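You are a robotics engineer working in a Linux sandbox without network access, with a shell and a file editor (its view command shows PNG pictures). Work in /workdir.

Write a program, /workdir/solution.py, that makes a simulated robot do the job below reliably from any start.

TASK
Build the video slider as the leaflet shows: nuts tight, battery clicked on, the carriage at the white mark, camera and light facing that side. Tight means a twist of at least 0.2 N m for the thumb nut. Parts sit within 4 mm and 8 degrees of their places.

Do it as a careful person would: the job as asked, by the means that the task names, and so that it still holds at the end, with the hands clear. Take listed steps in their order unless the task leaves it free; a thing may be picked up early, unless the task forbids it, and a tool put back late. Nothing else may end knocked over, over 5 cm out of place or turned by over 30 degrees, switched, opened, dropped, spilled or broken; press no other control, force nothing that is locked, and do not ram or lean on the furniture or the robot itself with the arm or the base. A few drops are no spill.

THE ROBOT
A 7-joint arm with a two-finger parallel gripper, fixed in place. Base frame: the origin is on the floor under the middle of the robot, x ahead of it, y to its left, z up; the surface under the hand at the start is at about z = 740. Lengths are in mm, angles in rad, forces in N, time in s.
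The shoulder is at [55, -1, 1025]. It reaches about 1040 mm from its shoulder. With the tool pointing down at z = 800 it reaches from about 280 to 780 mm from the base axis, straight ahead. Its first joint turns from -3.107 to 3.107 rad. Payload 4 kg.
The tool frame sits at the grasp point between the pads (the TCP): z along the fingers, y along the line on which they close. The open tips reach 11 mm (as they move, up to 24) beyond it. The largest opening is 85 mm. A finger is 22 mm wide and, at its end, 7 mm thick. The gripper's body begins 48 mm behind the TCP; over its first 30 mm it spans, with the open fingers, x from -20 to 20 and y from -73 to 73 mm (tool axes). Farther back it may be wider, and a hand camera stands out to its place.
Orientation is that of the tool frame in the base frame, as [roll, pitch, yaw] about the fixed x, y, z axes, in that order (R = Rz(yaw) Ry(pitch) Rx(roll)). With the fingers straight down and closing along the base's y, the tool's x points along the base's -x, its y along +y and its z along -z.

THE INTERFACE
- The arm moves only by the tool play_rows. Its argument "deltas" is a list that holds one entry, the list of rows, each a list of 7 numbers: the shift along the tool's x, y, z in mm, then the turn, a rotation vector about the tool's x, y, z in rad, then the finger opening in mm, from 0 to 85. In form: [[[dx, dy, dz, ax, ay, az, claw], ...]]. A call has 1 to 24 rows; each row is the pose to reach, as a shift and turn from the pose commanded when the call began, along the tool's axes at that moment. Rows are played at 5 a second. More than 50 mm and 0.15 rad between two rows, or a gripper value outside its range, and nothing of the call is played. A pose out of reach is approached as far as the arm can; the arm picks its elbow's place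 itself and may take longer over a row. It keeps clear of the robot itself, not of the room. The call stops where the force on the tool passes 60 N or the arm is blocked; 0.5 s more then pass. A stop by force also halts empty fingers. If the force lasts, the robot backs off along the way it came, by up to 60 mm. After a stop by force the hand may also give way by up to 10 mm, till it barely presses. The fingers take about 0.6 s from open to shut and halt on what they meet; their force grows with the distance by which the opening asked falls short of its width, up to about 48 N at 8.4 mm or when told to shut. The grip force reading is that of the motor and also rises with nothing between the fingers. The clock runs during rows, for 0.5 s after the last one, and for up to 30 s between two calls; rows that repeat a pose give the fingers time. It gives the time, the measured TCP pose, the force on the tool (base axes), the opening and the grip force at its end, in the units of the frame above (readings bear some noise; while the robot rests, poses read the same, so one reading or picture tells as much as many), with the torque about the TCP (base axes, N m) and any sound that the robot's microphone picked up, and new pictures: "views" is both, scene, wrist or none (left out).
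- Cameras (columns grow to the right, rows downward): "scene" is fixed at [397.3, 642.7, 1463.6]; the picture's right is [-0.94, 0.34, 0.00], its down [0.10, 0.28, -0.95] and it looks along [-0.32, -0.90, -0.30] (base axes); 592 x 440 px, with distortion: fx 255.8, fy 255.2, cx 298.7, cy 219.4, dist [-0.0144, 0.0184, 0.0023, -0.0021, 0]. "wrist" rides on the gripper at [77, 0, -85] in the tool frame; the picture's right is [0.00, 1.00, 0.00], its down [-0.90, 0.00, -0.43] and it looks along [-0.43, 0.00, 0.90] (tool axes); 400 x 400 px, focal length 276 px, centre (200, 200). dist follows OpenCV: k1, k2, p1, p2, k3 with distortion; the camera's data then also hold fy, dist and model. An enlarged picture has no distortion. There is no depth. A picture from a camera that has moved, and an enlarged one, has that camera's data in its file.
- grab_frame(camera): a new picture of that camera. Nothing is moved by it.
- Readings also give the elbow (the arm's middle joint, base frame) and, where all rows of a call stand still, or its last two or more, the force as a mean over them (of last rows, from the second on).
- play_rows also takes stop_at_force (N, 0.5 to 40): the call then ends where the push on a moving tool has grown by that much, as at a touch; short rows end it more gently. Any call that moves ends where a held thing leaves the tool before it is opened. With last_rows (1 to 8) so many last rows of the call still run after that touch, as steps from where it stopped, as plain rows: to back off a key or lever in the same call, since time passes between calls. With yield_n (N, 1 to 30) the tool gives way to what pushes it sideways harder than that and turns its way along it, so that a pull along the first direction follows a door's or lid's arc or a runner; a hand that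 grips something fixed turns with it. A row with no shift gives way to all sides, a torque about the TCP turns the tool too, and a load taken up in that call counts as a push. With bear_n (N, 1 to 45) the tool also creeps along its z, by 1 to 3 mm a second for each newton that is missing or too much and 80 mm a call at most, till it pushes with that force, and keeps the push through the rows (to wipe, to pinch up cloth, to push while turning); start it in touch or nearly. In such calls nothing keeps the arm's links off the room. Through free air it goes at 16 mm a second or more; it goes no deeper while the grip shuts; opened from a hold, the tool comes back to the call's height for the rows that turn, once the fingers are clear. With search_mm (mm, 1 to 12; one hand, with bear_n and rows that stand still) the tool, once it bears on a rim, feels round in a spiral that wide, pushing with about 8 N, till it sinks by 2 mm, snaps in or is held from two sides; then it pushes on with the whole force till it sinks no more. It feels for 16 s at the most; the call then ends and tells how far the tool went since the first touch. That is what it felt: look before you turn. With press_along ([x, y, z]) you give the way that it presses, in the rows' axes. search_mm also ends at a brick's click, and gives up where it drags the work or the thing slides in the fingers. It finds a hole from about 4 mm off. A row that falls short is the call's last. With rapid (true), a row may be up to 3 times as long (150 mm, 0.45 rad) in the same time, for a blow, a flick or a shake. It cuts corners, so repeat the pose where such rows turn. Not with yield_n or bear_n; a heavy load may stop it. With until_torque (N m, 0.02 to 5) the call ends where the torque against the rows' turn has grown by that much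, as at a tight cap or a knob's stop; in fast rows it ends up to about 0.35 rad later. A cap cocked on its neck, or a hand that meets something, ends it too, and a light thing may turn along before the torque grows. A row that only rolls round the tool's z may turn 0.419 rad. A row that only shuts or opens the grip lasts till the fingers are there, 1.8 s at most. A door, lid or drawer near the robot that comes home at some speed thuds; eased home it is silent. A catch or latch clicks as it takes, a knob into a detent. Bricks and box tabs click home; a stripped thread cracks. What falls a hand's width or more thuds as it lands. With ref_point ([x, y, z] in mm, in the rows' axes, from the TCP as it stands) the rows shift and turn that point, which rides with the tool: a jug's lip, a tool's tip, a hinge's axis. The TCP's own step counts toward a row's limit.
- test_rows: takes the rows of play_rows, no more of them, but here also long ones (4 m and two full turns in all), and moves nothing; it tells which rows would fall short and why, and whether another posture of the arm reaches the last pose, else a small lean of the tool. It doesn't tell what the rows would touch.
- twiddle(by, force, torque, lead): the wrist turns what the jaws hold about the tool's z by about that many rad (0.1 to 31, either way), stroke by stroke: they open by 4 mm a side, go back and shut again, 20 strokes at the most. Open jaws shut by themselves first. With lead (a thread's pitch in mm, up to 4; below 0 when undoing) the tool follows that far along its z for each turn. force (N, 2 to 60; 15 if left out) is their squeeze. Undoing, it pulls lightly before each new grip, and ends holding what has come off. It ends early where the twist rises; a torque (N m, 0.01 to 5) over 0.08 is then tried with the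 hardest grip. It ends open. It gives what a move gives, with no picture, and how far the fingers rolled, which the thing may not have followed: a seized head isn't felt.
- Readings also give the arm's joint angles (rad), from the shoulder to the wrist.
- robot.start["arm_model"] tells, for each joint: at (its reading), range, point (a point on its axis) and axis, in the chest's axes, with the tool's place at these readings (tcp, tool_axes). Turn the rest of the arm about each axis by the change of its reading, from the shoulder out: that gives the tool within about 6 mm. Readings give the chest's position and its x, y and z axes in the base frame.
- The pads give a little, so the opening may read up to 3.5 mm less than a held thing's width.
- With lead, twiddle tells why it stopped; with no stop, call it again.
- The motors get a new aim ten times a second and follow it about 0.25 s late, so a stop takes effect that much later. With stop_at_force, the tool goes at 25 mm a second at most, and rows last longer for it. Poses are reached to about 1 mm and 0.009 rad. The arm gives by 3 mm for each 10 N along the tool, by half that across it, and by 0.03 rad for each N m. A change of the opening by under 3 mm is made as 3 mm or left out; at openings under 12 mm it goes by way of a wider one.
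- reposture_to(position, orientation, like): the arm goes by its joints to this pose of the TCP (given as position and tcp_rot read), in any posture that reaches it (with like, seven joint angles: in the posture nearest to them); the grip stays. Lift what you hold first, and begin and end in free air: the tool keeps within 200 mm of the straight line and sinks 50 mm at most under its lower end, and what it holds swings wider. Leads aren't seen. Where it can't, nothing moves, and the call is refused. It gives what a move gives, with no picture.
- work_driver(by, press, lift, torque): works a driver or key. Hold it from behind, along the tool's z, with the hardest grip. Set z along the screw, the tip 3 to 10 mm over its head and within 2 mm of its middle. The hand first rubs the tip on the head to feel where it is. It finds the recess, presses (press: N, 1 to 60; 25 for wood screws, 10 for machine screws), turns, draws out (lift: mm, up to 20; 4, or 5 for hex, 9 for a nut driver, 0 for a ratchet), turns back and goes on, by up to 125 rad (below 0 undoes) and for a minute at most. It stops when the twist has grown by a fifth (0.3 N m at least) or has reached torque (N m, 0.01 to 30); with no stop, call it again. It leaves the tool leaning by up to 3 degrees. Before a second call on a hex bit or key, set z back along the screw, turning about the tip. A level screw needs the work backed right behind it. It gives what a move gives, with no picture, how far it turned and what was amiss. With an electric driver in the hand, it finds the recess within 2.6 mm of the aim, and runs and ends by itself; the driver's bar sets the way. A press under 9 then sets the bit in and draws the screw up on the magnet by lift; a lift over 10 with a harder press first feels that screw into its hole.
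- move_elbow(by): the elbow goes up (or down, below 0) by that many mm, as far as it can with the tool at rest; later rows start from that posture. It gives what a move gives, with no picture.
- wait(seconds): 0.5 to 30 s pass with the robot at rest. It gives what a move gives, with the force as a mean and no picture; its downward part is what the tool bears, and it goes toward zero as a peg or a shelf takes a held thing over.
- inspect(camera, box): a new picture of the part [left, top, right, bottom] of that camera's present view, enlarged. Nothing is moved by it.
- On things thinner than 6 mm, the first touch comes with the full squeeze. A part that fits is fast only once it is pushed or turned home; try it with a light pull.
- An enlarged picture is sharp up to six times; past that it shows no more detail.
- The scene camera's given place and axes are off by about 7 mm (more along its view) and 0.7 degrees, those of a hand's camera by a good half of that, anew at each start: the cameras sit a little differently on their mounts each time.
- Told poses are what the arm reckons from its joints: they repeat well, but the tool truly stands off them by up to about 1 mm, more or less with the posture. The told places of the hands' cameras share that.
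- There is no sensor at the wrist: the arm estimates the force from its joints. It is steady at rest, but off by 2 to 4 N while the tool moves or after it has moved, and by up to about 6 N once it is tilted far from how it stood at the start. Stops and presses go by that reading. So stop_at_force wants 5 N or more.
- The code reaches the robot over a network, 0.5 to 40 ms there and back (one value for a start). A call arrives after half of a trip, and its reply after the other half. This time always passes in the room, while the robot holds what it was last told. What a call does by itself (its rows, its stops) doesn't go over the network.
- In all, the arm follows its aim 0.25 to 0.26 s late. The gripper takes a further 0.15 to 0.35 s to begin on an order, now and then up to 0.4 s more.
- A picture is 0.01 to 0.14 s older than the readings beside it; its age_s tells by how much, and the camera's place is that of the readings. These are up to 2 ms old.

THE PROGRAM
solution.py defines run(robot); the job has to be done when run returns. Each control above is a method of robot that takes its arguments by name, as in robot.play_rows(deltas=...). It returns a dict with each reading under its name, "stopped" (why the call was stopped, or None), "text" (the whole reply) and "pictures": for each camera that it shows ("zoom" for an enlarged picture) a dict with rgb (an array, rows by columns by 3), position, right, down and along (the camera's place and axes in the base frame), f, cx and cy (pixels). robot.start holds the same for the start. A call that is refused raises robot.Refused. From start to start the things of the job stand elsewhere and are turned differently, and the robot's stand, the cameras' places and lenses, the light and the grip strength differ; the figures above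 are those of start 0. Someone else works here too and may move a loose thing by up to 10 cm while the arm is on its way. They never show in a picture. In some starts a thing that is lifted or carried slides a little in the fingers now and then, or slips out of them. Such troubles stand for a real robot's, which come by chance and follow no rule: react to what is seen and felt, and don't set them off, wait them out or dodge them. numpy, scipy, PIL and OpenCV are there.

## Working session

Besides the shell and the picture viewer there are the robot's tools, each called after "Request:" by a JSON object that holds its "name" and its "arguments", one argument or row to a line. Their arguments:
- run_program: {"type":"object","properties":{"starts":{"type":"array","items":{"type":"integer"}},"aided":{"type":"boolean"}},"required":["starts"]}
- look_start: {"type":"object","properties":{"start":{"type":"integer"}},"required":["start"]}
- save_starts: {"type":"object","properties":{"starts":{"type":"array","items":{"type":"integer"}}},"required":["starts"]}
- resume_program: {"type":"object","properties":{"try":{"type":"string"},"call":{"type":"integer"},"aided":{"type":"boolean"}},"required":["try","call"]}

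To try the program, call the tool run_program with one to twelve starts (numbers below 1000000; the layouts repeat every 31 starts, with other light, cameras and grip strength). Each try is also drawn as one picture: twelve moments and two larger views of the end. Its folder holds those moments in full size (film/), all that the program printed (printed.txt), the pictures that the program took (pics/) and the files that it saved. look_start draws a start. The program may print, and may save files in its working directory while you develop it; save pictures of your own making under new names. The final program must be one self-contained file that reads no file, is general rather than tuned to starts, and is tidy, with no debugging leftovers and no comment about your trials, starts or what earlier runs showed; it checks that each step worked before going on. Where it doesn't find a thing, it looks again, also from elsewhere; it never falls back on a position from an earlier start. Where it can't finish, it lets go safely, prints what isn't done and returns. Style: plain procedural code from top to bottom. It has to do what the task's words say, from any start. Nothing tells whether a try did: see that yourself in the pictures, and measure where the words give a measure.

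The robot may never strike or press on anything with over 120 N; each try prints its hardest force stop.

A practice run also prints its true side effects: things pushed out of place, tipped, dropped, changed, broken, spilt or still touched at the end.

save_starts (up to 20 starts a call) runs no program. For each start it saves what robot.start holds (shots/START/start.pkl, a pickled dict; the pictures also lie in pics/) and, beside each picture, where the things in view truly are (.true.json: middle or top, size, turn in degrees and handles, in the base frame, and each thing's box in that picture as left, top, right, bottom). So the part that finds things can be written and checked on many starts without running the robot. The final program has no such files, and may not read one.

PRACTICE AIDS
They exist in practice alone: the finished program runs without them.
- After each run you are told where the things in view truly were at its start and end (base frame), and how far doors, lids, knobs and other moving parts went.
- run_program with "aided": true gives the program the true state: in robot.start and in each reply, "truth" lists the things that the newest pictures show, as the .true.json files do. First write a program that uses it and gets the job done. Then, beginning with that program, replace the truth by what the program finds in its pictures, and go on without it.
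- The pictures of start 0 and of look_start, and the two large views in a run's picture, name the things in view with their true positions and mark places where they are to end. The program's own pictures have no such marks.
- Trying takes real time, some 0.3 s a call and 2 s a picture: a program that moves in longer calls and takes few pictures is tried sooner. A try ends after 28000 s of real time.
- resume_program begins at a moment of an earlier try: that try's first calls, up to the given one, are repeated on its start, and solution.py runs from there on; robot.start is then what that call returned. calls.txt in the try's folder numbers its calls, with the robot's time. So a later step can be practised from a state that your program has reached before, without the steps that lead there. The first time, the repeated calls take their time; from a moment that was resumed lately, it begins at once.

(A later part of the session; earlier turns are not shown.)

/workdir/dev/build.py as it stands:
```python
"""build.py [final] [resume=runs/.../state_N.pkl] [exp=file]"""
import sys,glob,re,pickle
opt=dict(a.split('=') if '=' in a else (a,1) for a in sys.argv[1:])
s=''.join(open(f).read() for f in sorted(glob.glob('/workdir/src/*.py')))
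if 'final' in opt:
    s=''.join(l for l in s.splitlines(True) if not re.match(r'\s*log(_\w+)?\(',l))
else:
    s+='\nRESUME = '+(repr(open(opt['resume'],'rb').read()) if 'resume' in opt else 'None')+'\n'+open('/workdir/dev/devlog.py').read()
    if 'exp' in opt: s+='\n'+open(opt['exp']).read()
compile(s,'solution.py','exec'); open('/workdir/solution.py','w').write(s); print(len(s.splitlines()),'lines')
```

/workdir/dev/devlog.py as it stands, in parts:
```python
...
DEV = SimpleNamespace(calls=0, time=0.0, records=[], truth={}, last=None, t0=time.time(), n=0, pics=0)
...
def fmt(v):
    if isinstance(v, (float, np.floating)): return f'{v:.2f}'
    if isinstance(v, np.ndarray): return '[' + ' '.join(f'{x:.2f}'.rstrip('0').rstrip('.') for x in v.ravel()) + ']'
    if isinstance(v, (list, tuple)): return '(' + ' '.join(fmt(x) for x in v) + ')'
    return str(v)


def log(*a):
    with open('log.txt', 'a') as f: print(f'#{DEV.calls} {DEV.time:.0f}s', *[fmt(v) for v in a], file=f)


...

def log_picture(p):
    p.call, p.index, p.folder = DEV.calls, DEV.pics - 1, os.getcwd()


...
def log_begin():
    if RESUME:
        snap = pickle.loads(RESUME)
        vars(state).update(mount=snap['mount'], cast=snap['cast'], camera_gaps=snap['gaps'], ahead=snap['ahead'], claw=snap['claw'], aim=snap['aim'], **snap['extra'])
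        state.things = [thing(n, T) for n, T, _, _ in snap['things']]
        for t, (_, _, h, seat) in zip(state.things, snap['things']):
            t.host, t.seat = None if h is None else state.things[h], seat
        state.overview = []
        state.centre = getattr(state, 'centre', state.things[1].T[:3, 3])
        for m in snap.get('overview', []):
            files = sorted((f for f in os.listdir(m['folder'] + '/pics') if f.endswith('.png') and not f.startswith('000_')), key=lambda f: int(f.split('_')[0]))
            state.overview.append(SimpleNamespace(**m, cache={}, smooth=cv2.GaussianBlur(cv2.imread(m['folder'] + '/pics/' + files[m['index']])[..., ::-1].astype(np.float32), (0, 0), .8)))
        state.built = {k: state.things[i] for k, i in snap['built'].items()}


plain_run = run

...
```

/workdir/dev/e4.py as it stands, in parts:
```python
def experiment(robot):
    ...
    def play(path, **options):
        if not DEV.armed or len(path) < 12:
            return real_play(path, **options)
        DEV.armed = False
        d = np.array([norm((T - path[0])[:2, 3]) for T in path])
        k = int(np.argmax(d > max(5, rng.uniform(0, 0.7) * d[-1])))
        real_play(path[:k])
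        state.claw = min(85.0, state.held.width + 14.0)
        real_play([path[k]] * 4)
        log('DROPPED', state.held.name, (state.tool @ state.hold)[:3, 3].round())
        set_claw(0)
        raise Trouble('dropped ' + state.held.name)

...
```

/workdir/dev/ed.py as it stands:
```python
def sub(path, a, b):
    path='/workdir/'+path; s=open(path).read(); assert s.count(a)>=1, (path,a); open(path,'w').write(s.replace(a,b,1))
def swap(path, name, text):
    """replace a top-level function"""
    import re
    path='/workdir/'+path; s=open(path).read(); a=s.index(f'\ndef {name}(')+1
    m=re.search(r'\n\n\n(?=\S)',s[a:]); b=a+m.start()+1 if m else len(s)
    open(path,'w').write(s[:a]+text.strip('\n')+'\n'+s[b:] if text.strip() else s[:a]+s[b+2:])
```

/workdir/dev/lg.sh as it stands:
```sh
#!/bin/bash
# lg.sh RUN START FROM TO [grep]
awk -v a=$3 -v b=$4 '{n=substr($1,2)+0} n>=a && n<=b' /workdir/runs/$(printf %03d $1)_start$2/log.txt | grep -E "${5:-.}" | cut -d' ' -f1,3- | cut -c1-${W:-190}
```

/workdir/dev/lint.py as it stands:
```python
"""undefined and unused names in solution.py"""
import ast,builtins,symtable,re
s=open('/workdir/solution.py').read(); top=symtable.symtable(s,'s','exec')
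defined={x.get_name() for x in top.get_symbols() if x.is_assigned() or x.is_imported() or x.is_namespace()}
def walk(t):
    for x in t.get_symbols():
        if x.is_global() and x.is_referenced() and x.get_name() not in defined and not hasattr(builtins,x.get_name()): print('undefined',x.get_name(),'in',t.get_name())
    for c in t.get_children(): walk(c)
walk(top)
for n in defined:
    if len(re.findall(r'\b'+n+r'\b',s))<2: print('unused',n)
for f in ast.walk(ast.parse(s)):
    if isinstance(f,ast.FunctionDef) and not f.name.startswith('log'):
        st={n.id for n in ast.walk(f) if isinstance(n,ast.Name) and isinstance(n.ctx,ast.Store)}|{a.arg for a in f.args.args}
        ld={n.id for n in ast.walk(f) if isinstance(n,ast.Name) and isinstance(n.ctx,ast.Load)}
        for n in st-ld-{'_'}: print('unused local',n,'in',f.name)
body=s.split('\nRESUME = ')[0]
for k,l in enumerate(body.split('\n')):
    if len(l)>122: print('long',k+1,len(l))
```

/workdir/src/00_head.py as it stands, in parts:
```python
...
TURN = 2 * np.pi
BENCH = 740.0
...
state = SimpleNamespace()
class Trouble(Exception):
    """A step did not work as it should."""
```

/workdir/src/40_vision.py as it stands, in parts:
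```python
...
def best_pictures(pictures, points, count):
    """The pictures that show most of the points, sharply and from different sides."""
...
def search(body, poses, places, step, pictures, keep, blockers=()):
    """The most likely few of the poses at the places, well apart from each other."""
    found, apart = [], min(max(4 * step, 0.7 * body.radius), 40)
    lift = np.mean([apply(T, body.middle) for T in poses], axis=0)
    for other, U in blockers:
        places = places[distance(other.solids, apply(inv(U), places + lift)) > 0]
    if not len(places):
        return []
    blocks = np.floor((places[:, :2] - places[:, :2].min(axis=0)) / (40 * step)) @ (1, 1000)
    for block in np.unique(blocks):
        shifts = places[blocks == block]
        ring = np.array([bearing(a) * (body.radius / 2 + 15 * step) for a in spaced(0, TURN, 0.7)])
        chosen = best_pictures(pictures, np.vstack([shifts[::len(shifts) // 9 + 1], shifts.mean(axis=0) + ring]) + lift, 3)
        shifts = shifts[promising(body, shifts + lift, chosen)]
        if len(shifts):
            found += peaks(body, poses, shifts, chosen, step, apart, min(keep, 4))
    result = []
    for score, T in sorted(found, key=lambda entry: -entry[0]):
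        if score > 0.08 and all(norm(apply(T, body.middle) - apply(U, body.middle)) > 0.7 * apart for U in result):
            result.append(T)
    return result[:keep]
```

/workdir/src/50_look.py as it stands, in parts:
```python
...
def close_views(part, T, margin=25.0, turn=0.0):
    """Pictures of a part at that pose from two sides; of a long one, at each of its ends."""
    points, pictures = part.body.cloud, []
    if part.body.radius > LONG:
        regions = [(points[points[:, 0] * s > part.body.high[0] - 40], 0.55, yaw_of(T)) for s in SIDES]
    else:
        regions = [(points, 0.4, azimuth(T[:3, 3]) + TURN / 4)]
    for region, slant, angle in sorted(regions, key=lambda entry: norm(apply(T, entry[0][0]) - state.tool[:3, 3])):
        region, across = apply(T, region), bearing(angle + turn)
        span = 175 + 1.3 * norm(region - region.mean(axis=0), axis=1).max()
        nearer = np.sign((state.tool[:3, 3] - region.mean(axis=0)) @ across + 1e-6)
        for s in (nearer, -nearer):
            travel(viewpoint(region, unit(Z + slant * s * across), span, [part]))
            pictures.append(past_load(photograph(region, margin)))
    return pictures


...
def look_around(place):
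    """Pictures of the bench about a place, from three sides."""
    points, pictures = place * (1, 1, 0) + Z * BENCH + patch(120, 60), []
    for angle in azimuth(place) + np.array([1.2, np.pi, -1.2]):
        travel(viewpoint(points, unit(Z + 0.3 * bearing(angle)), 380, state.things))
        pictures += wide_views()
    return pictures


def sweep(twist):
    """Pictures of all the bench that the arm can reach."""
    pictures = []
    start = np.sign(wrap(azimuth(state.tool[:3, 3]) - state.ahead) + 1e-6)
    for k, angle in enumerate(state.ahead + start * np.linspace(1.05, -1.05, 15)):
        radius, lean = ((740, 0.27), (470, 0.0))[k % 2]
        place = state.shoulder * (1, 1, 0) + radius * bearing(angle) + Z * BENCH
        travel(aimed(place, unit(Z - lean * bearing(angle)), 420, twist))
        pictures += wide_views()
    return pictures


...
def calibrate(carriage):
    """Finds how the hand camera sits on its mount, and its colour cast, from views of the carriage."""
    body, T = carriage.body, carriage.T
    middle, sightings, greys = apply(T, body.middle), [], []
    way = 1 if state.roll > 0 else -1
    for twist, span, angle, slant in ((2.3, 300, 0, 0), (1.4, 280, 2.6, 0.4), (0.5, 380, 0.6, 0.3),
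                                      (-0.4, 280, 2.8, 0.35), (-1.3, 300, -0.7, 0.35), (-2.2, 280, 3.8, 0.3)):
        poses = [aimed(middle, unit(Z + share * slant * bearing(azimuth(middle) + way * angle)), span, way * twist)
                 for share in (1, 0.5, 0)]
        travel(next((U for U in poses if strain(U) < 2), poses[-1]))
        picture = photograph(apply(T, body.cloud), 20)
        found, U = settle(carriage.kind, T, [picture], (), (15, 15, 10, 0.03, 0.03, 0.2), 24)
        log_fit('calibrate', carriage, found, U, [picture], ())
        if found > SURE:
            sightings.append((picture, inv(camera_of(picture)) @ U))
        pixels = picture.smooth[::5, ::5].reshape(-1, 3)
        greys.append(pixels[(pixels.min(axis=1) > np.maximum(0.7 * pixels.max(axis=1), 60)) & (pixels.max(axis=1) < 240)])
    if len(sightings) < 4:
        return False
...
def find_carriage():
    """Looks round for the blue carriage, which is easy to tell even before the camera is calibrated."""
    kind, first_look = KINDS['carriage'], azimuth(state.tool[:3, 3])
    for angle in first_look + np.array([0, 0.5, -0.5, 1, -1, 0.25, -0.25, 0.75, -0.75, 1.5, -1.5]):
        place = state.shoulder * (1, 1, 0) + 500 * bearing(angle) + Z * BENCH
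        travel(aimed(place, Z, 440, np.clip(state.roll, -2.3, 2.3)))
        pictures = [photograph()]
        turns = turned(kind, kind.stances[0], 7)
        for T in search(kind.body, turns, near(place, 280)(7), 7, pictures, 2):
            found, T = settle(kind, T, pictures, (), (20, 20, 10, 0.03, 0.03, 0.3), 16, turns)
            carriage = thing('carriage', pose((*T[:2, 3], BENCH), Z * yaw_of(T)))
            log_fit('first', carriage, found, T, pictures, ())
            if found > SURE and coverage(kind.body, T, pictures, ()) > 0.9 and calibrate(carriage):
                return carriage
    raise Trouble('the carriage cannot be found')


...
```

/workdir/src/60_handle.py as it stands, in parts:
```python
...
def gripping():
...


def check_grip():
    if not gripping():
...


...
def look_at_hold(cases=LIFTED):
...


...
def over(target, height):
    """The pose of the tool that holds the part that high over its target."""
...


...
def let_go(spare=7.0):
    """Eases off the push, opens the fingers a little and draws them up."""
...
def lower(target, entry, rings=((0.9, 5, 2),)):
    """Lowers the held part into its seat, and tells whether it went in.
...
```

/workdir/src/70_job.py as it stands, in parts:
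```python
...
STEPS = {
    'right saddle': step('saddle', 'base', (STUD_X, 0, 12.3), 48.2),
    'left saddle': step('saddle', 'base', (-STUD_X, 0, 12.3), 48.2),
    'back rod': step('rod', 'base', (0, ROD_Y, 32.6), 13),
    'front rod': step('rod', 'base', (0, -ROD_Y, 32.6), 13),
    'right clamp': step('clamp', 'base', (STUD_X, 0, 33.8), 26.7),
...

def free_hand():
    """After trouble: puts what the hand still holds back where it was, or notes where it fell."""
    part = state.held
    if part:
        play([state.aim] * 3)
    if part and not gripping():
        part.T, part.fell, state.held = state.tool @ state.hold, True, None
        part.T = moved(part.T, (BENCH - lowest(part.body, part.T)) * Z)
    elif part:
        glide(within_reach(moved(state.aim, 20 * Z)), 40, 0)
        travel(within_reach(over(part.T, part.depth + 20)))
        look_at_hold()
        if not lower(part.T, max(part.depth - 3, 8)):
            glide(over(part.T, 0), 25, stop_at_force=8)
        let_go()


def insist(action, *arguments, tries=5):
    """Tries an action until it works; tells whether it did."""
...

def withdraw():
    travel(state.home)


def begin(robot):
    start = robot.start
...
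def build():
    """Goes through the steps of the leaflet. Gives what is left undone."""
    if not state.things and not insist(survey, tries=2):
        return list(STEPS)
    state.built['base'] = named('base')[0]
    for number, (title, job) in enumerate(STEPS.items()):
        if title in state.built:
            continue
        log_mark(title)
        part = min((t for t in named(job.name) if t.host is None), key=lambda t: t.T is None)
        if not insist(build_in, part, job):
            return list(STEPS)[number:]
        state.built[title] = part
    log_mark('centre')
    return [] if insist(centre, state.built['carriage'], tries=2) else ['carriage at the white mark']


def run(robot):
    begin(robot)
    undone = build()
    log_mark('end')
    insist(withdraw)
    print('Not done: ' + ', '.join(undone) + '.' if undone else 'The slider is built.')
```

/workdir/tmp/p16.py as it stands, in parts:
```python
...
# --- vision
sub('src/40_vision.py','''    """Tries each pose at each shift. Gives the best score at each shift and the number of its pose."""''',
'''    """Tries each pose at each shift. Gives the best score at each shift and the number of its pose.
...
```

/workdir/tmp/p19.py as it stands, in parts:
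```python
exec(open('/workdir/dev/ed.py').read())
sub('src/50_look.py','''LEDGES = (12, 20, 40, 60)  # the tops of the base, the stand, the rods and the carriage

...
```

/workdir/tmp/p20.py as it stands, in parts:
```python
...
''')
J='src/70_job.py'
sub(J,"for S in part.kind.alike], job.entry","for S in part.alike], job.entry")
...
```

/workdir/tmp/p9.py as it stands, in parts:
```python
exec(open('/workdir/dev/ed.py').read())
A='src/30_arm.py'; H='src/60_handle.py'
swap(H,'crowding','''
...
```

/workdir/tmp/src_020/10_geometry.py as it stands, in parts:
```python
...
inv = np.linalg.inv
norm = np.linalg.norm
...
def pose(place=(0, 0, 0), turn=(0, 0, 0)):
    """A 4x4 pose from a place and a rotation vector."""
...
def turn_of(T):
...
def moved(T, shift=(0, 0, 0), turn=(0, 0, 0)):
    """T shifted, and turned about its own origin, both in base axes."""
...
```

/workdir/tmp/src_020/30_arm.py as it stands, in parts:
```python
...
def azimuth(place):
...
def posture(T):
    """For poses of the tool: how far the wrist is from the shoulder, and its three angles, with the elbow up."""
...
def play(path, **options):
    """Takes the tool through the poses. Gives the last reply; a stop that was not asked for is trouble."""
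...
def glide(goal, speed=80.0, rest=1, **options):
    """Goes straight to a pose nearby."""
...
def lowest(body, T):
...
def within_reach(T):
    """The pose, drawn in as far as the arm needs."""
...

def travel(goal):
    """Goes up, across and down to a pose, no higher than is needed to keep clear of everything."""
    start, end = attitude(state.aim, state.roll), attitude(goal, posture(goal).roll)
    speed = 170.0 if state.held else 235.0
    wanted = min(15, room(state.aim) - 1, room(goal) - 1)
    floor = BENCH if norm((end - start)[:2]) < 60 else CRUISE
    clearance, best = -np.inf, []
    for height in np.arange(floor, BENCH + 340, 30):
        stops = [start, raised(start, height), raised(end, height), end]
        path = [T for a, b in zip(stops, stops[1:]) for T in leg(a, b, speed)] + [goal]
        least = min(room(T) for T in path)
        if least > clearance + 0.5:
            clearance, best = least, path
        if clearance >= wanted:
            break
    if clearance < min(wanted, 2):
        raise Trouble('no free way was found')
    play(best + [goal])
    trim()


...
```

```bash
cd /workdir && export OMP_NUM_THREADS=1 && python3 dev/t6.py 20:41:38; W=170 dev/lg.sh 20 34 914 1078 | grep -v sides | head -24; sed -n '985,996p' runs/020_start34/calls.txt | tr '\n' ';'; cat dev/mc.py
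```

```text
20:41:38 ok clamp [1. 0. 0.] ['car w59 0.00>0.00', 'cla w59 0.02>0.00', 'cla w59 0.92>0.65', 'cla w59 0.00>0.00'] 6s
#915 SOUND {'heard': 'thud, thud'}
#915 DROPPED filter [214 -439 867]
#916 TROUBLE dropped filter
#921 fit147 examine filter q 0.00 [214.2 -439 740] 2 
#933 spotted filter ((0.03 [109 -410 745] [0 -0 1]) (0.02 [39 -437 745] [-0 0 1]) (0.00 [114 -377 761] [1 0 0.1]))
#933 spotted filter ((0.02 [116 -395 781] [-0.1 1 -0]) (0.01 [121 -481 760] [0 1 -0]) (0.00 [119 -485 781] [0.1 1 -0]))
#993 spotted filter ((0.09 [41 -703 745] [-0 -0 1]) (0.08 [43 -702 739] [0 0 1]) (0.05 [53 -692 741] [-0 -0 1]) (0.05 [56 -688 745] [0 -0 1]))
#993 spotted filter ((0.08 [60 -683 761] [1 -0 -0.1]) (0.07 [32 -737 742] [0.2 1 0]) (0.06 [63 -671 759] [1 0 -0]) (0.05 [53 -712 744] [-0.1 1 -0]))
#995 TROUBLE the arm fell short of its aim
#1000 fit148 examine filter q 0.00 [214.3 -438.9 740] 2 
#1012 spotted filter ((0.02 [67 -437 745] [0 -0 1]) (0.02 [58 -443 745] [-0 -0 1]) (0.02 [67 -437 742] [0 -0 1]) (0.00 [158 -449 744] [0 -0 1]))
#1012 spotted filter ((0.01 [124 -478 760] [0 1 -0.1]) (0.01 [128 -479 781] [0 1 -0]))
#1073 spotted filter ((0.10 [41 -703 744] [-0 -0 1]) (0.07 [43 -703 740] [0 -0 1]) (0.06 [52 -692 741] [-0 -0 1]) (0.06 [58 -708 744] [-0 -0 1]))
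#1073 spotted filter ((0.08 [57 -681 759] [1 -0 -0.1]) (0.08 [64 -670 760] [1 -0 -0]) (0.06 [33 -735 742] [0.2 1 0]) (0.05 [53 -713 742] [-0.1 1 -0]))
#1075 TROUBLE the arm fell short of its aim
#1075 ===== windscreen real 2665 cpu 326
985 2278.3 s inspect;986 2281.1 s play_rows;987 2281.1 s grab_frame;988 2281.2 s inspect;989 2281.2 s inspect;990 2284.0 s play_rows;991 2284.0 s grab_frame;992 2284.1 s inspect;993 2284.1 s inspect;994 2303.5 s play_rows;995 2304.8 s play_rows;996 2310.2 s play_rows;"""Monte-Carlo: can parts be gripped at the places seen in the layouts?"""
__name__='x'
exec(open('/workdir/dev/plan.py').read())
rng=np.random.default_rng(int(sys.argv[1])); from collections import Counter; C=Counter()
small=['saddle','clamp','nut','level','riser','drive','camera','light','microphone','battery','windscreen']
t0=time.time()
for run in sorted(glob.glob('/workdir/runs/01[678]_*')):
    fs=sorted(glob.glob(run+'/state_*.pkl'),key=lambda f:int(f.split('_')[-1][:-4]))
    if len(fs)<21: continue
    restore(fs[0]); places=[t.T[:3,3] for t in state.things if t.name in small and t.T is not None]
    places=sorted(places,key=lambda p:-norm(p[:2]))[:5]
    for k,(title,job) in enumerate(STEPS.items()):
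        if job.name not in small or title.startswith('left'): continue
        restore(fs[k]); part=[t for t in named(job.name) if t.host is None][0]
        state.things=[t for t in state.things if t is part or t.host is not None or t.name not in small]
        for _ in range(50):
            p=places[rng.integers(5)]+rng.normal(0,30,3)
            part.T=pose((*p[:2],BENCH),Z*rng.uniform(0,TURN))
            if gap_to(part.body,part.T,blockers_of(part))>18 and norm(p[:2]-(58,0))<930: break
        if plan_grip(part): C['ok']+=1; continue
        r='skew' if plan_grip(part,skews=SKEWS) else 'NONE'; C[r]+=1
        B=state.things[1].T; Lf=named('leaflet')[0].T
        print(run[-11:],title,r,'r',round(norm(p[:2]-(58,0))),'base',apply(inv(B),p)[:2].round(),'leaflet',apply(inv(pose(Lf[:3,3],Z*yaw_of(Lf))),p)[:2].round(),flush=True)
print(C,time.time()-t0)
```

```bash
cd /workdir && cat > dev/e5.py <<'E'
def experiment(robot):
    global wide_views, trim
    begin(robot)
    state.ahead = azimuth(np.array([420., -390, 0]))
    def wide_views(): return []
    real = trim
    def trim(share=.5):
        e = inv(state.aim) @ state.tool
        if norm(e[:3, 3]) > 2.5 or norm(turn_of(e)) > .02:
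            p = posture(state.aim); print(fmt([e[:3, 3], turn_of(e), p.stretch, p.swivel, p.bend, p.roll, np.array(DEV.last['joint angles'])]))
        try: real(share)
        except Trouble: print('short')
    for t in (TURN / 4, -TURN / 4, TURN / 4, TURN / 4, -TURN / 4): sweep(t); print('swept')
E
python3 dev/build.py exp=dev/e5.py; python3 dev/lint.py
```

```text
2190 lines
long 891 123
```

Request:
{"name": "run_program", "arguments": {
  "starts": [34],
  "aided": true
}}

```text
start 34: the program ran to its end; ended at 238 s after 80 calls; force stops 0; side effects: none; picture: runs/021_start34/film.png
truly, at the start (base frame, mm): slider base middle [450.0, -388.0, 770.0], turned -136.0 degrees; rod saddle middle [485.0, -75.0, 750.0], turned -159.0 degrees; slider rod middle [297.0, -160.0, 747.0], turned -133.0 degrees; rod clamp middle [747.0, -147.0, 748.0], turned 41.0 degrees; rod saddle middle [595.0, -192.0, 750.0], turned 67.0 degrees; slider rod middle [347.0, -244.0, 759.0], turned -132.0 degrees; rod clamp middle [621.0, -109.0, 748.0], turned -133.0 degrees; carriage middle [402.0, -296.0, 753.0], turned -135.0 degrees; bubble level middle [516.0, -152.0, 748.0], turned -52.0 degrees; camera riser middle [550.0, 32.0, 756.0], turned 143.0 degrees; mini camera middle [252.0, -571.0, 764.0], turned -149.0 degrees; accessory post middle [144.0, -459.0, 780.0], turned -146.0 degrees; accessory post middle [90.0, -495.0, 780.0], turned -146.0 degrees; memory drive middle [410.0, -563.0, 766.0], turned -162.0 degrees; microphone middle [205.0, -628.0, 770.0], turned -114.0 degrees; windscreen middle [392.0, -634.0, 761.0], turned -174.0 degrees
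truly, at the end (base frame, mm): slider base middle [450.0, -388.0, 770.0], turned -136.0 degrees; rod saddle middle [485.0, -75.0, 750.0], turned -159.0 degrees; slider rod middle [297.0, -160.0, 747.0], turned -133.0 degrees; rod clamp middle [747.0, -147.0, 748.0], turned 41.0 degrees; rod saddle middle [595.0, -192.0, 750.0], turned 67.0 degrees; slider rod middle [347.0, -244.0, 759.0], turned -132.0 degrees; rod clamp middle [621.0, -109.0, 748.0], turned -133.0 degrees; carriage middle [402.0, -296.0, 753.0], turned -135.0 degrees; bubble level middle [516.0, -152.0, 748.0], turned -52.0 degrees; camera riser middle [550.0, 32.0, 756.0], turned 143.0 degrees; mini camera middle [252.0, -571.0, 764.0], turned -149.0 degrees; accessory post middle [144.0, -459.0, 780.0], turned -146.0 degrees; accessory post middle [90.0, -495.0, 780.0], turned -146.0 degrees; memory drive middle [410.0, -563.0, 766.0], turned -162.0 degrees; microphone middle [205.0, -628.0, 770.0], turned -114.0 degrees; windscreen middle [392.0, -634.0, 761.0], turned -174.0 degrees
swept
swept
swept
swept
swept
```

```bash
cd /workdir && export OMP_NUM_THREADS=1 && cat > tmp/p21.py <<'E'
exec(open('/workdir/dev/ed.py').read())
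A='src/30_arm.py'
swap(A,'trim','''
def trim(strict=True):
    """Rows count from the commanded pose. This moves the idea of it toward where the free tool really is."""
    error = inv(state.aim) @ state.tool
    reached = norm(error[:3, 3]) < 8 and norm(turn_of(error)) < 0.06
    log_short(reached, error)
    state.aim = state.aim @ pose(error[:3, 3] / 2, turn_of(error) / 2) if reached else state.tool
    if strict and not reached:
        raise Trouble('the arm fell short of its aim')
''')
sub(A,'def travel(goal):','def travel(goal, strict=True):')
sub(A,"""    play(best + [goal])
    trim()""","""    play(best + [goal])
    trim(strict)""")
L='src/50_look.py'
sub(L,"span, [part]))\n","span, [part]), strict=False)\n")
sub(L,"380, state.things))\n","380, state.things), strict=False)\n")
sub(L,"420, twist))\n","420, twist), strict=False)\n")
sub(L,"np.clip(state.roll, -2.3, 2.3)))\n","np.clip(state.roll, -2.3, 2.3)), strict=False)\n")
sub(L,"< 2), poses[-1]))\n","< 2), poses[-1]), strict=False)\n")
sub('dev/devlog.py','def log_picture(p):','''def log_short(reached, e):
    p = posture(state.aim)
    if not reached: log('SHORT', e[:3, 3], turn_of(e), p.stretch, p.swivel, p.bend, p.roll, np.array(DEV.last['joint angles']))


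def log_picture(p):''')
sub('src/40_vision.py',"""        chosen = best_pictures(pictures, np.vstack([shifts[::len(shifts) // 9 + 1], shifts.mean(axis=0) + ring]) + lift, 3)
""","""        region = np.vstack([shifts[::len(shifts) // 9 + 1], shifts.mean(axis=0) + ring])
        chosen = best_pictures(pictures, region + lift, 3)
""")
sub('dev/e4.py',"if not DEV.armed or len(path) < 12:","if not DEV.armed or len(path) < 12 or not state.held:")
E
python3 tmp/p21.py; python3 dev/build.py; python3 dev/lint.py; timeout 500 python3 dev/mc.py 3 | tail -8; cat dev/sum.py
```

```text
2183 lines
undefined experiment in run
Counter({'ok': 121}) 16.265963792800903
"""sum.py RUN : one line per step and start"""
import sys,glob,re
for d in sorted(glob.glob(f'/workdir/runs/{int(sys.argv[1]):03d}_*'),key=lambda d:int(d.split('start')[1])):
    try: L=open(d+'/log.txt').read().split('\n')
    except FileNotFoundError: print(d,'no log'); continue
    out=[]; cur=None; n=0; notes=[]
    def flush():
        if cur and (n>1 or notes): out.append(f"  {cur}: "+(f'{n} taps ' if n>1 else '')+' | '.join(notes))
    for l in L:
        w=l.split(' ',2)
        if len(w)<3: continue
        t=w[2]
        if t.startswith('====='): flush(); cur=w[0]+' '+t[6:].split(' real')[0]; n=0; notes=[]; last=l
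        elif t.startswith('above'): n+=1
        elif t.startswith(('TROUBLE','CRASH','SOUND')): notes.append(w[0]+' '+t[:110].replace("SOUND {'heard': ",'')); cur=cur or 'survey'
        elif t.startswith('spot '): notes += [] if notes[-1:]==['staged'] else ['staged']
        elif ' hold SLID' in t: notes.append(t)
        elif t.startswith('twists'):
            v=[float(x) for x in re.findall(r'-?\d+\.\d+',t)][1:]
            if sum(v[-2:])/2<0.38: notes.append(t)
        else:
            m=re.match(r'(fit\d+) (seated|examine) (\w+) q (\S+)',t)
            if m and float(m[4])<0.68: notes.append(' '.join(m.groups()))
    flush()
    try: p=open(d+'/printed.txt').read().strip().split('\n')[-1][:60]
    except FileNotFoundError: p='(running)'
    print(d.split('/')[-1],p,'|',last if cur and cur!='survey' else ''); print('\n'.join(out))
```

```bash
cd /workdir && export OMP_NUM_THREADS=1 && cat > tmp/p22.py <<'E'
exec(open('/workdir/dev/ed.py').read())
J='src/70_job.py'
swap(J,'free_hand','''
def put_back(part):
    """Lowers the held part to where it came from or, if the hand cannot get there, onto what is under it."""
    try:
        glide(within_reach(moved(state.aim, 20 * Z)), 40, 0)
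        travel(within_reach(over(part.T, part.depth + 20)))
        look_at_hold()
        if lower(part.T, max(part.depth - 3, 8)):
            return
    except (Trouble, state.robot.Refused):
        check_grip()
    glide(moved(state.aim, (BENCH - lowest(part.body, state.tool @ state.hold)) * Z), 25, stop_at_force=8)


def free_hand():
    """After trouble: puts down what the hand still holds, or notes where it fell."""
    part = state.held
    if not part:
        return
    play([state.aim] * 3)
    if gripping():
        put_back(part)
        let_go()
    else:
        part.T, part.fell, state.held = state.tool @ state.hold, True, None
        part.T = moved(part.T, (BENCH - lowest(part.body, part.T)) * Z)
''')
sub(J,"if not state.things and not insist","if not insist")
sub(J,"""        if title in state.built:
            continue
""","")
sub(J,"""def withdraw():
    travel(state.home)


""","")
sub(J,"insist(withdraw)","insist(travel, state.home)")
sub('dev/e4.py',"insist(withdraw)","insist(travel, state.home)")
sub('dev/devlog.py',"""        state.built = {k: state.things[i] for k, i in snap['built'].items()}
""","""        state.built = {k: state.things[i] for k, i in snap['built'].items()}
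        globals()['survey'] = lambda: None
        for k in state.built: STEPS.pop(k, None)
""")
E
python3 tmp/p22.py; python3 dev/build.py; python3 dev/lint.py
```

```text
2189 lines
undefined experiment in run
```

Request:
{"name": "run_program", "arguments": {
  "starts": [16,17,36,39,42,45,49,50]
}}

```text
start 16: the program ran to its end; ended at 2023 s after 845 calls; force stops 0; side effects: none; picture: runs/022_start16/film.png
truly, at the start (base frame, mm): slider base middle [507.0, -492.0, 770.0], turned -143.0 degrees; rod saddle middle [556.0, -255.0, 750.0], turned -151.0 degrees; slider rod middle [347.0, -306.0, 759.0], turned -135.0 degrees; rod clamp middle [652.0, -279.0, 748.0], turned 98.0 degrees; rod saddle middle [546.0, -96.0, 750.0], turned 168.0 degrees; slider rod middle [381.0, -339.0, 759.0], turned -135.0 degrees; rod clamp middle [565.0, -187.0, 748.0], turned 38.0 degrees; carriage middle [440.0, -387.0, 753.0], turned -131.0 degrees; bubble level middle [608.0, -111.0, 748.0], turned -127.0 degrees; camera riser middle [692.0, -347.0, 756.0], turned -147.0 degrees; mini camera middle [352.0, -694.0, 764.0], turned -133.0 degrees; accessory post middle [181.0, -573.0, 780.0], turned -149.0 degrees; accessory post middle [125.0, -606.0, 780.0], turned -149.0 degrees; memory drive middle [200.0, -472.0, 766.0], turned -125.0 degrees; microphone middle [358.0, -788.0, 770.0], turned 61.0 degrees; windscreen middle [331.0, -515.0, 761.0], turned -39.0 degrees
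truly, at the end (base frame, mm): slider base middle [506.0, -492.0, 770.0], turned -143.0 degrees; rod saddle middle [633.0, -396.0, 762.0], turned 38.0 degrees; slider rod middle [518.0, -506.0, 772.0], turned -143.0 degrees; rod clamp middle [633.0, -395.0, 780.0], turned 36.0 degrees; rod saddle middle [380.0, -588.0, 762.0], turned 37.0 degrees; slider rod middle [497.0, -477.0, 772.0], turned -143.0 degrees; rod clamp middle [381.0, -589.0, 780.0], turned 36.0 degrees; carriage middle [507.0, -493.0, 787.0], turned -143.0 degrees; bubble level middle [546.0, -463.0, 803.0], turned -16.0 degrees; camera riser middle [508.0, -493.0, 808.0], turned 127.0 degrees; mini camera middle [504.0, -488.0, 840.0], turned -142.0 degrees; accessory post middle [444.0, -542.0, 819.0], turned -142.0 degrees; memory drive middle [471.0, -521.0, 810.0], turned -143.0 degrees; windscreen middle [571.0, -444.0, 889.0], turned -106.0 degrees; cube light middle [441.0, -538.0, 860.0], turned -142.0 degrees; colour filter middle [434.0, -530.0, 870.0], turned -142.0 degrees
Trouble: a move was stopped (stopped in row 5: the held thing left the tool; the commanded pose is now the measured one).
Trouble: a move was stopped (stopped in row 5: the held thing left the tool; the commanded pose is now the measured one).
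Trouble: a move was stopped (stopped in row 5: the held thing left the tool; the commanded pose is now the measured one).
Trouble: a move was stopped (stopped in row 5: the held thing left the tool; the commanded pose is now the measured one).
The slider is built.

start 17: the program ran to its end; ended at 1923 s after 770 calls; force stops 0; side effects: none; picture: runs/022_start17/film.png
truly, at the start (base frame, mm): slider base middle [509.0, -403.0, 770.0], turned -135.0 degrees; rod saddle middle [622.0, -186.0, 750.0], turned 165.0 degrees; slider rod middle [358.0, -166.0, 747.0], turned 47.0 degrees; rod clamp middle [661.0, -394.0, 748.0], turned -139.0 degrees; rod saddle middle [531.0, -74.0, 750.0], turned 109.0 degrees; slider rod middle [380.0, -274.0, 759.0], turned -135.0 degrees; rod clamp middle [589.0, -128.0, 748.0], turned -58.0 degrees; carriage middle [419.0, -330.0, 753.0], turned -133.0 degrees; bubble level middle [571.0, -239.0, 748.0], turned 163.0 degrees; camera riser middle [746.0, -177.0, 756.0], turned 54.0 degrees; mini camera middle [333.0, -453.0, 764.0], turned 63.0 degrees; accessory post middle [203.0, -453.0, 780.0], turned -131.0 degrees; accessory post middle [160.0, -502.0, 780.0], turned -131.0 degrees; memory drive middle [213.0, -588.0, 766.0], turned -76.0 degrees; microphone middle [559.0, -510.0, 770.0], turned -5.0 degrees; windscreen middle [387.0, -734.0, 761.0], turned -76.0 degrees
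truly, at the end (base frame, mm): slider base middle [509.0, -403.0, 770.0], turned -135.0 degrees; rod saddle middle [621.0, -291.0, 762.0], turned -135.0 degrees; slider rod middle [522.0, -416.0, 772.0], turned -135.0 degrees; rod clamp middle [397.0, -515.0, 780.0], turned 43.0 degrees; rod saddle middle [396.0, -515.0, 762.0], turned -135.0 degrees; slider rod middle [496.0, -390.0, 772.0], turned 45.0 degrees; rod clamp middle [622.0, -291.0, 780.0], turned 43.0 degrees; carriage middle [510.0, -403.0, 787.0], turned -135.0 degrees; bubble level middle [544.0, -369.0, 803.0], turned -129.0 degrees; mini camera middle [506.0, -399.0, 840.0], turned -135.0 degrees; accessory post middle [453.0, -460.0, 819.0], turned 44.0 degrees; memory drive middle [477.0, -436.0, 810.0], turned -135.0 degrees; microphone middle [567.0, -347.0, 868.0], turned -45.0 degrees; windscreen middle [567.0, -347.0, 889.0], turned -38.0 degrees; cube light middle [451.0, -457.0, 860.0], turned -136.0 degrees; colour filter middle [443.0, -449.0, 870.0], turned 44.0 degrees
The slider is built.

start 36: the program ran to its end; ended at 2127 s after 870 calls; force stops 0; side effects: none; picture: runs/022_start36/film.png
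truly, at the start (base frame, mm): slider base middle [499.0, -485.0, 770.0], turned -132.0 degrees; rod saddle middle [580.0, -186.0, 750.0], turned 68.0 degrees; slider rod middle [319.0, -306.0, 759.0], turned -135.0 degrees; rod clamp middle [740.0, -418.0, 748.0], turned -87.0 degrees; rod saddle middle [638.0, -298.0, 750.0], turned 116.0 degrees; slider rod middle [353.0, -340.0, 759.0], turned -135.0 degrees; rod clamp middle [637.0, -161.0, 748.0], turned 35.0 degrees; carriage middle [428.0, -406.0, 753.0], turned -133.0 degrees; bubble level middle [690.0, -150.0, 748.0], turned -142.0 degrees; camera riser middle [506.0, -273.0, 756.0], turned 96.0 degrees; mini camera middle [353.0, -682.0, 764.0], turned 166.0 degrees; accessory post middle [212.0, -526.0, 780.0], turned -136.0 degrees; accessory post middle [165.0, -572.0, 780.0], turned -136.0 degrees; memory drive middle [276.0, -720.0, 766.0], turned -49.0 degrees; microphone middle [573.0, -528.0, 770.0], turned -167.0 degrees; windscreen middle [229.0, -747.0, 761.0], turned 144.0 degrees
truly, at the end (base frame, mm): slider base middle [499.0, -485.0, 770.0], turned -132.0 degrees; rod saddle middle [391.0, -603.0, 762.0], turned -132.0 degrees; slider rod middle [485.0, -474.0, 772.0], turned -132.0 degrees; rod clamp middle [607.0, -368.0, 780.0], turned 46.0 degrees; rod saddle middle [607.0, -367.0, 762.0], turned 47.0 degrees; slider rod middle [512.0, -498.0, 772.0], turned -132.0 degrees; rod clamp middle [392.0, -603.0, 780.0], turned -134.0 degrees; carriage middle [498.0, -487.0, 787.0], turned -132.0 degrees; bubble level middle [530.0, -452.0, 803.0], turned -19.0 degrees; camera riser middle [498.0, -488.0, 808.0], turned 48.0 degrees; mini camera middle [494.0, -484.0, 840.0],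 turned -132.0 degrees; accessory post middle [444.0, -546.0, 819.0], turned -132.0 degrees; accessory post middle [552.0, -428.0, 819.0], turned -132.0 degrees; memory drive middle [467.0, -522.0, 810.0], turned -132.0 degrees; microphone middle [553.0, -428.0, 868.0], turned -132.0 degrees; windscreen middle [552.0, -429.0, 889.0], turned -166.0 degrees
Trouble: the carriage is no longer where it was.
Trouble: the carriage is off the white mark.
Trouble: the carriage is off the white mark.
Not done: carriage at the white mark.

start 39: the program ran to its end; ended at 2036 s after 843 calls; force stops 0; side effects: none; picture: runs/022_start39/film.png
truly, at the start (base frame, mm): slider base middle [474.0, -509.0, 770.0], turned -135.0 degrees; rod saddle middle [537.0, -292.0, 750.0], turned -132.0 degrees; slider rod middle [339.0, -299.0, 759.0], turned -134.0 degrees; rod clamp middle [477.0, -216.0, 748.0], turned 132.0 degrees; rod saddle middle [553.0, -148.0, 750.0], turned -179.0 degrees; slider rod middle [513.0, -567.0, 747.0], turned -133.0 degrees; rod clamp middle [609.0, -211.0, 748.0], turned -129.0 degrees; carriage middle [431.0, -400.0, 753.0], turned 53.0 degrees; bubble level middle [606.0, -308.0, 748.0], turned -129.0 degrees; camera riser middle [798.0, -473.0, 756.0], turned 116.0 degrees; mini camera middle [308.0, -696.0, 764.0], turned -169.0 degrees; accessory post middle [181.0, -574.0, 780.0], turned -139.0 degrees; accessory post middle [131.0, -616.0, 780.0], turned -139.0 degrees; memory drive middle [38.0, -627.0, 766.0], turned -87.0 degrees; microphone middle [272.0, -611.0, 770.0], turned -111.0 degrees; windscreen middle [177.0, -833.0, 761.0], turned -164.0 degrees
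truly, at the end (base frame, mm): slider base middle [474.0, -509.0, 770.0], turned -135.0 degrees; rod saddle middle [586.0, -397.0, 762.0], turned -135.0 degrees; slider rod middle [486.0, -523.0, 772.0], turned 45.0 degrees; rod clamp middle [362.0, -622.0, 780.0], turned -137.0 degrees; rod saddle middle [362.0, -622.0, 762.0], turned 45.0 degrees; slider rod middle [461.0, -497.0, 772.0], turned 45.0 degrees; rod clamp middle [587.0, -397.0, 780.0], turned -137.0 degrees; carriage middle [475.0, -509.0, 787.0], turned -135.0 degrees; bubble level middle [509.0, -475.0, 803.0], turned 65.0 degrees; mini camera middle [471.0, -505.0, 840.0], turned -134.0 degrees; accessory post middle [532.0, -453.0, 819.0], turned 136.0 degrees; accessory post middle [419.0, -566.0, 819.0], turned 46.0 degrees; microphone middle [532.0, -453.0, 868.0], turned -44.0 degrees; windscreen middle [532.0, -452.0, 889.0], turned -119.0 degrees; cube light middle [416.0, -563.0, 860.0], turned -134.0 degrees; colour filter middle [408.0, -555.0, 870.0], turned 47.0 degrees
Trouble: the saddle is no longer where it was.
The slider is built.

start 42: the program ran to its end; ended at 1848 s after 743 calls; force stops 0; side effects: none; picture: runs/022_start42/film.png
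truly, at the start (base frame, mm): slider base middle [491.0, -436.0, 770.0], turned -135.0 degrees; rod saddle middle [500.0, -145.0, 750.0], turned 156.0 degrees; slider rod middle [312.0, -300.0, 759.0], turned -135.0 degrees; rod clamp middle [591.0, -200.0, 748.0], turned -148.0 degrees; rod saddle middle [490.0, -304.0, 750.0], turned 86.0 degrees; slider rod middle [346.0, -333.0, 759.0], turned -135.0 degrees; rod clamp middle [597.0, -110.0, 748.0], turned 27.0 degrees; carriage middle [371.0, -413.0, 753.0], turned -136.0 degrees; bubble level middle [604.0, -487.0, 748.0], turned 73.0 degrees; camera riser middle [521.0, -58.0, 756.0], turned -96.0 degrees; mini camera middle [308.0, -643.0, 764.0], turned -110.0 degrees; accessory post middle [188.0, -502.0, 780.0], turned -143.0 degrees; accessory post middle [137.0, -541.0, 780.0], turned -143.0 degrees; memory drive middle [343.0, -730.0, 766.0], turned 32.0 degrees; microphone middle [59.0, -570.0, 770.0], turned -180.0 degrees; windscreen middle [407.0, -753.0, 761.0], turned -153.0 degrees
truly, at the end (base frame, mm): slider base middle [491.0, -435.0, 770.0], turned -135.0 degrees; rod saddle middle [604.0, -324.0, 762.0], turned -136.0 degrees; slider rod middle [479.0, -423.0, 772.0], turned -135.0 degrees; rod clamp middle [605.0, -324.0, 780.0], turned 43.0 degrees; rod saddle middle [378.0, -547.0, 762.0], turned 44.0 degrees; slider rod middle [504.0, -449.0, 772.0], turned -135.0 degrees; rod clamp middle [378.0, -548.0, 780.0], turned 43.0 degrees; carriage middle [493.0, -435.0, 787.0], turned -135.0 degrees; bubble level middle [527.0, -402.0, 803.0], turned 18.0 degrees; camera riser middle [493.0, -436.0, 808.0], turned 45.0 degrees; mini camera middle [489.0, -431.0, 840.0], turned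 -136.0 degrees; accessory post middle [436.0, -491.0, 819.0], turned -136.0 degrees; accessory post middle [550.0, -379.0, 819.0], turned 135.0 degrees; memory drive middle [460.0, -467.0, 810.0], turned 44.0 degrees; microphone middle [550.0, -379.0, 868.0], turned 135.0 degrees; windscreen middle [551.0, -379.0, 889.0], turned -139.0 degrees
The slider is built.

start 45: the program ran to its end; ended at 2057 s after 823 calls; force stops 0; side effects: none; picture: runs/022_start45/film.png
truly, at the start (base frame, mm): slider base middle [475.0, -431.0, 770.0], turned -134.0 degrees; rod saddle middle [717.0, -310.0, 750.0], turned 121.0 degrees; slider rod middle [312.0, -255.0, 759.0], turned -135.0 degrees; rod clamp middle [479.0, -264.0, 748.0], turned -61.0 degrees; rod saddle middle [570.0, -60.0, 750.0], turned 22.0 degrees; slider rod middle [346.0, -289.0, 759.0], turned -135.0 degrees; rod clamp middle [542.0, -227.0, 748.0], turned -115.0 degrees; carriage middle [351.0, -409.0, 753.0], turned -140.0 degrees; bubble level middle [725.0, -210.0, 748.0], turned -157.0 degrees; camera riser middle [507.0, -133.0, 756.0], turned 45.0 degrees; mini camera middle [338.0, -636.0, 764.0], turned -157.0 degrees; accessory post middle [192.0, -498.0, 780.0], turned -151.0 degrees; accessory post middle [135.0, -529.0, 780.0], turned -151.0 degrees; memory drive middle [202.0, -649.0, 766.0], turned -106.0 degrees; microphone middle [377.0, -703.0, 770.0], turned -155.0 degrees; windscreen middle [498.0, -532.0, 761.0], turned 171.0 degrees
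truly, at the end (base frame, mm): slider base middle [475.0, -431.0, 770.0], turned -134.0 degrees; rod saddle middle [586.0, -317.0, 762.0], turned -134.0 degrees; slider rod middle [488.0, -444.0, 772.0], turned 46.0 degrees; rod clamp middle [365.0, -546.0, 780.0], turned 45.0 degrees; rod saddle middle [365.0, -545.0, 762.0], turned -134.0 degrees; slider rod middle [463.0, -419.0, 772.0], turned 46.0 degrees; rod clamp middle [585.0, -317.0, 780.0], turned 44.0 degrees; carriage middle [476.0, -432.0, 787.0], turned -134.0 degrees; bubble level middle [509.0, -398.0, 803.0], turned 44.0 degrees; mini camera middle [472.0, -427.0, 840.0], turned -134.0 degrees; accessory post middle [420.0, -489.0, 819.0], turned 45.0 degrees; memory drive middle [444.0, -465.0, 810.0], turned 46.0 degrees; microphone middle [531.0, -374.0, 868.0], turned -134.0 degrees; windscreen middle [531.0, -374.0, 889.0], turned 172.0 degrees; cube light middle [417.0, -487.0, 860.0], turned -135.0 degrees; colour filter middle [409.0, -479.0, 870.0], turned 45.0 degrees
Trouble: the clamp is no longer where it was.
Trouble: a move was stopped (stopped in row 5: the held thing left the tool; the commanded pose is now the measured one).
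The slider is built.

start 49: the program ran to its end; ended at 1949 s after 780 calls; force stops 0; side effects: none; picture: runs/022_start49/film.png
truly, at the start (base frame, mm): slider base middle [588.0, -218.0, 770.0], turned -93.0 degrees; rod saddle middle [386.0, 8.0, 750.0], turned -110.0 degrees; slider rod middle [321.0, -213.0, 759.0], turned -92.0 degrees; rod clamp middle [317.0, 86.0, 748.0], turned -39.0 degrees; rod saddle middle [654.0, 61.0, 750.0], turned 3.0 degrees; slider rod middle [369.0, -214.0, 759.0], turned -92.0 degrees; rod clamp middle [573.0, 79.0, 748.0], turned -164.0 degrees; carriage middle [451.0, -293.0, 753.0], turned -82.0 degrees; bubble level middle [699.0, 71.0, 748.0], turned -171.0 degrees; camera riser middle [752.0, 19.0, 756.0], turned 156.0 degrees; mini camera middle [551.0, -458.0, 764.0], turned -40.0 degrees; accessory post middle [372.0, -452.0, 780.0], turned -89.0 degrees; accessory post middle [373.0, -517.0, 780.0], turned -89.0 degrees; memory drive middle [468.0, -484.0, 766.0], turned -152.0 degrees; microphone middle [688.0, -503.0, 770.0], turned 173.0 degrees; windscreen middle [457.0, -597.0, 761.0], turned -5.0 degrees
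truly, at the end (base frame, mm): slider base middle [588.0, -218.0, 770.0], turned -93.0 degrees; rod saddle middle [578.0, -377.0, 762.0], turned 87.0 degrees; slider rod middle [570.0, -216.0, 772.0], turned 87.0 degrees; rod clamp middle [598.0, -60.0, 780.0], turned -96.0 degrees; rod saddle middle [597.0, -58.0, 762.0], turned -93.0 degrees; slider rod middle [606.0, -219.0, 772.0], turned -93.0 degrees; rod clamp middle [579.0, -376.0, 780.0], turned -95.0 degrees; carriage middle [589.0, -218.0, 787.0], turned -93.0 degrees; bubble level middle [592.0, -170.0, 803.0], turned -156.0 degrees; camera riser middle [589.0, -218.0, 808.0], turned -3.0 degrees; mini camera middle [583.0, -218.0, 840.0], turned -93.0 degrees; accessory post middle [594.0, -138.0, 819.0], turned -93.0 degrees; accessory post middle [584.0, -298.0, 819.0], turned -4.0 degrees; memory drive middle [586.0, -264.0, 810.0], turned -93.0 degrees; microphone middle [594.0, -139.0, 868.0], turned 177.0 degrees; windscreen middle [594.0, -139.0, 889.0], turned -102.0 degrees
Trouble: a move was stopped (stopped in row 5: the held thing left the tool; the commanded pose is now the measured one).
Trouble: a move was stopped (stopped in row 5: the held thing left the tool; the commanded pose is now the measured one).
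The slider is built.

start 50: the program ran to its end; ended at 2095 s after 842 calls; force stops 0; side effects: none; picture: runs/022_start50/film.png
truly, at the start (base frame, mm): slider base middle [500.0, -407.0, 770.0], turned -139.0 degrees; rod saddle middle [487.0, -109.0, 750.0], turned 115.0 degrees; slider rod middle [286.0, -285.0, 759.0], turned -137.0 degrees; rod clamp middle [516.0, -177.0, 748.0], turned -98.0 degrees; rod saddle middle [528.0, -25.0, 750.0], turned -172.0 degrees; slider rod middle [318.0, -320.0, 759.0], turned -137.0 degrees; rod clamp middle [641.0, -194.0, 748.0], turned -156.0 degrees; carriage middle [402.0, -366.0, 753.0], turned -135.0 degrees; bubble level middle [582.0, -107.0, 748.0], turned -124.0 degrees; camera riser middle [678.0, -360.0, 756.0], turned 70.0 degrees; mini camera middle [357.0, -629.0, 764.0], turned -54.0 degrees; accessory post middle [158.0, -508.0, 780.0], turned -132.0 degrees; accessory post middle [114.0, -556.0, 780.0], turned -132.0 degrees; memory drive middle [120.0, -674.0, 766.0], turned 73.0 degrees; microphone middle [232.0, -666.0, 770.0], turned 144.0 degrees; windscreen middle [340.0, -773.0, 761.0], turned -119.0 degrees
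truly, at the end (base frame, mm): slider base middle [499.0, -407.0, 770.0], turned -139.0 degrees; rod saddle middle [620.0, -302.0, 762.0], turned 41.0 degrees; slider rod middle [488.0, -393.0, 772.0], turned -139.0 degrees; rod clamp middle [380.0, -511.0, 780.0], turned 39.0 degrees; rod saddle middle [380.0, -511.0, 762.0], turned 41.0 degrees; slider rod middle [512.0, -420.0, 772.0], turned -139.0 degrees; rod clamp middle [619.0, -303.0, 780.0], turned -141.0 degrees; carriage middle [499.0, -409.0, 787.0], turned -139.0 degrees; bubble level middle [535.0, -377.0, 803.0], turned -50.0 degrees; mini camera middle [495.0, -404.0, 840.0], turned -139.0 degrees; accessory post middle [438.0, -462.0, 819.0], turned 41.0 degrees; accessory post middle [559.0, -356.0, 819.0], turned 41.0 degrees; memory drive middle [464.0, -440.0, 810.0], turned 41.0 degrees; microphone middle [559.0, -357.0, 868.0], turned 131.0 degrees; windscreen middle [559.0, -357.0, 889.0], turned -88.0 degrees; cube light middle [435.0, -459.0, 860.0], turned -139.0 degrees
Trouble: a move was stopped (stopped in row 5: the held thing left the tool; the commanded pose is now the measured one).
Trouble: a move was stopped (stopped in row 1: the held thing left the tool; the commanded pose is now the measured one).
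Trouble: the carriage is off the white mark.
Trouble: the carriage is off the white mark.
Not done: carriage at the white mark.
```

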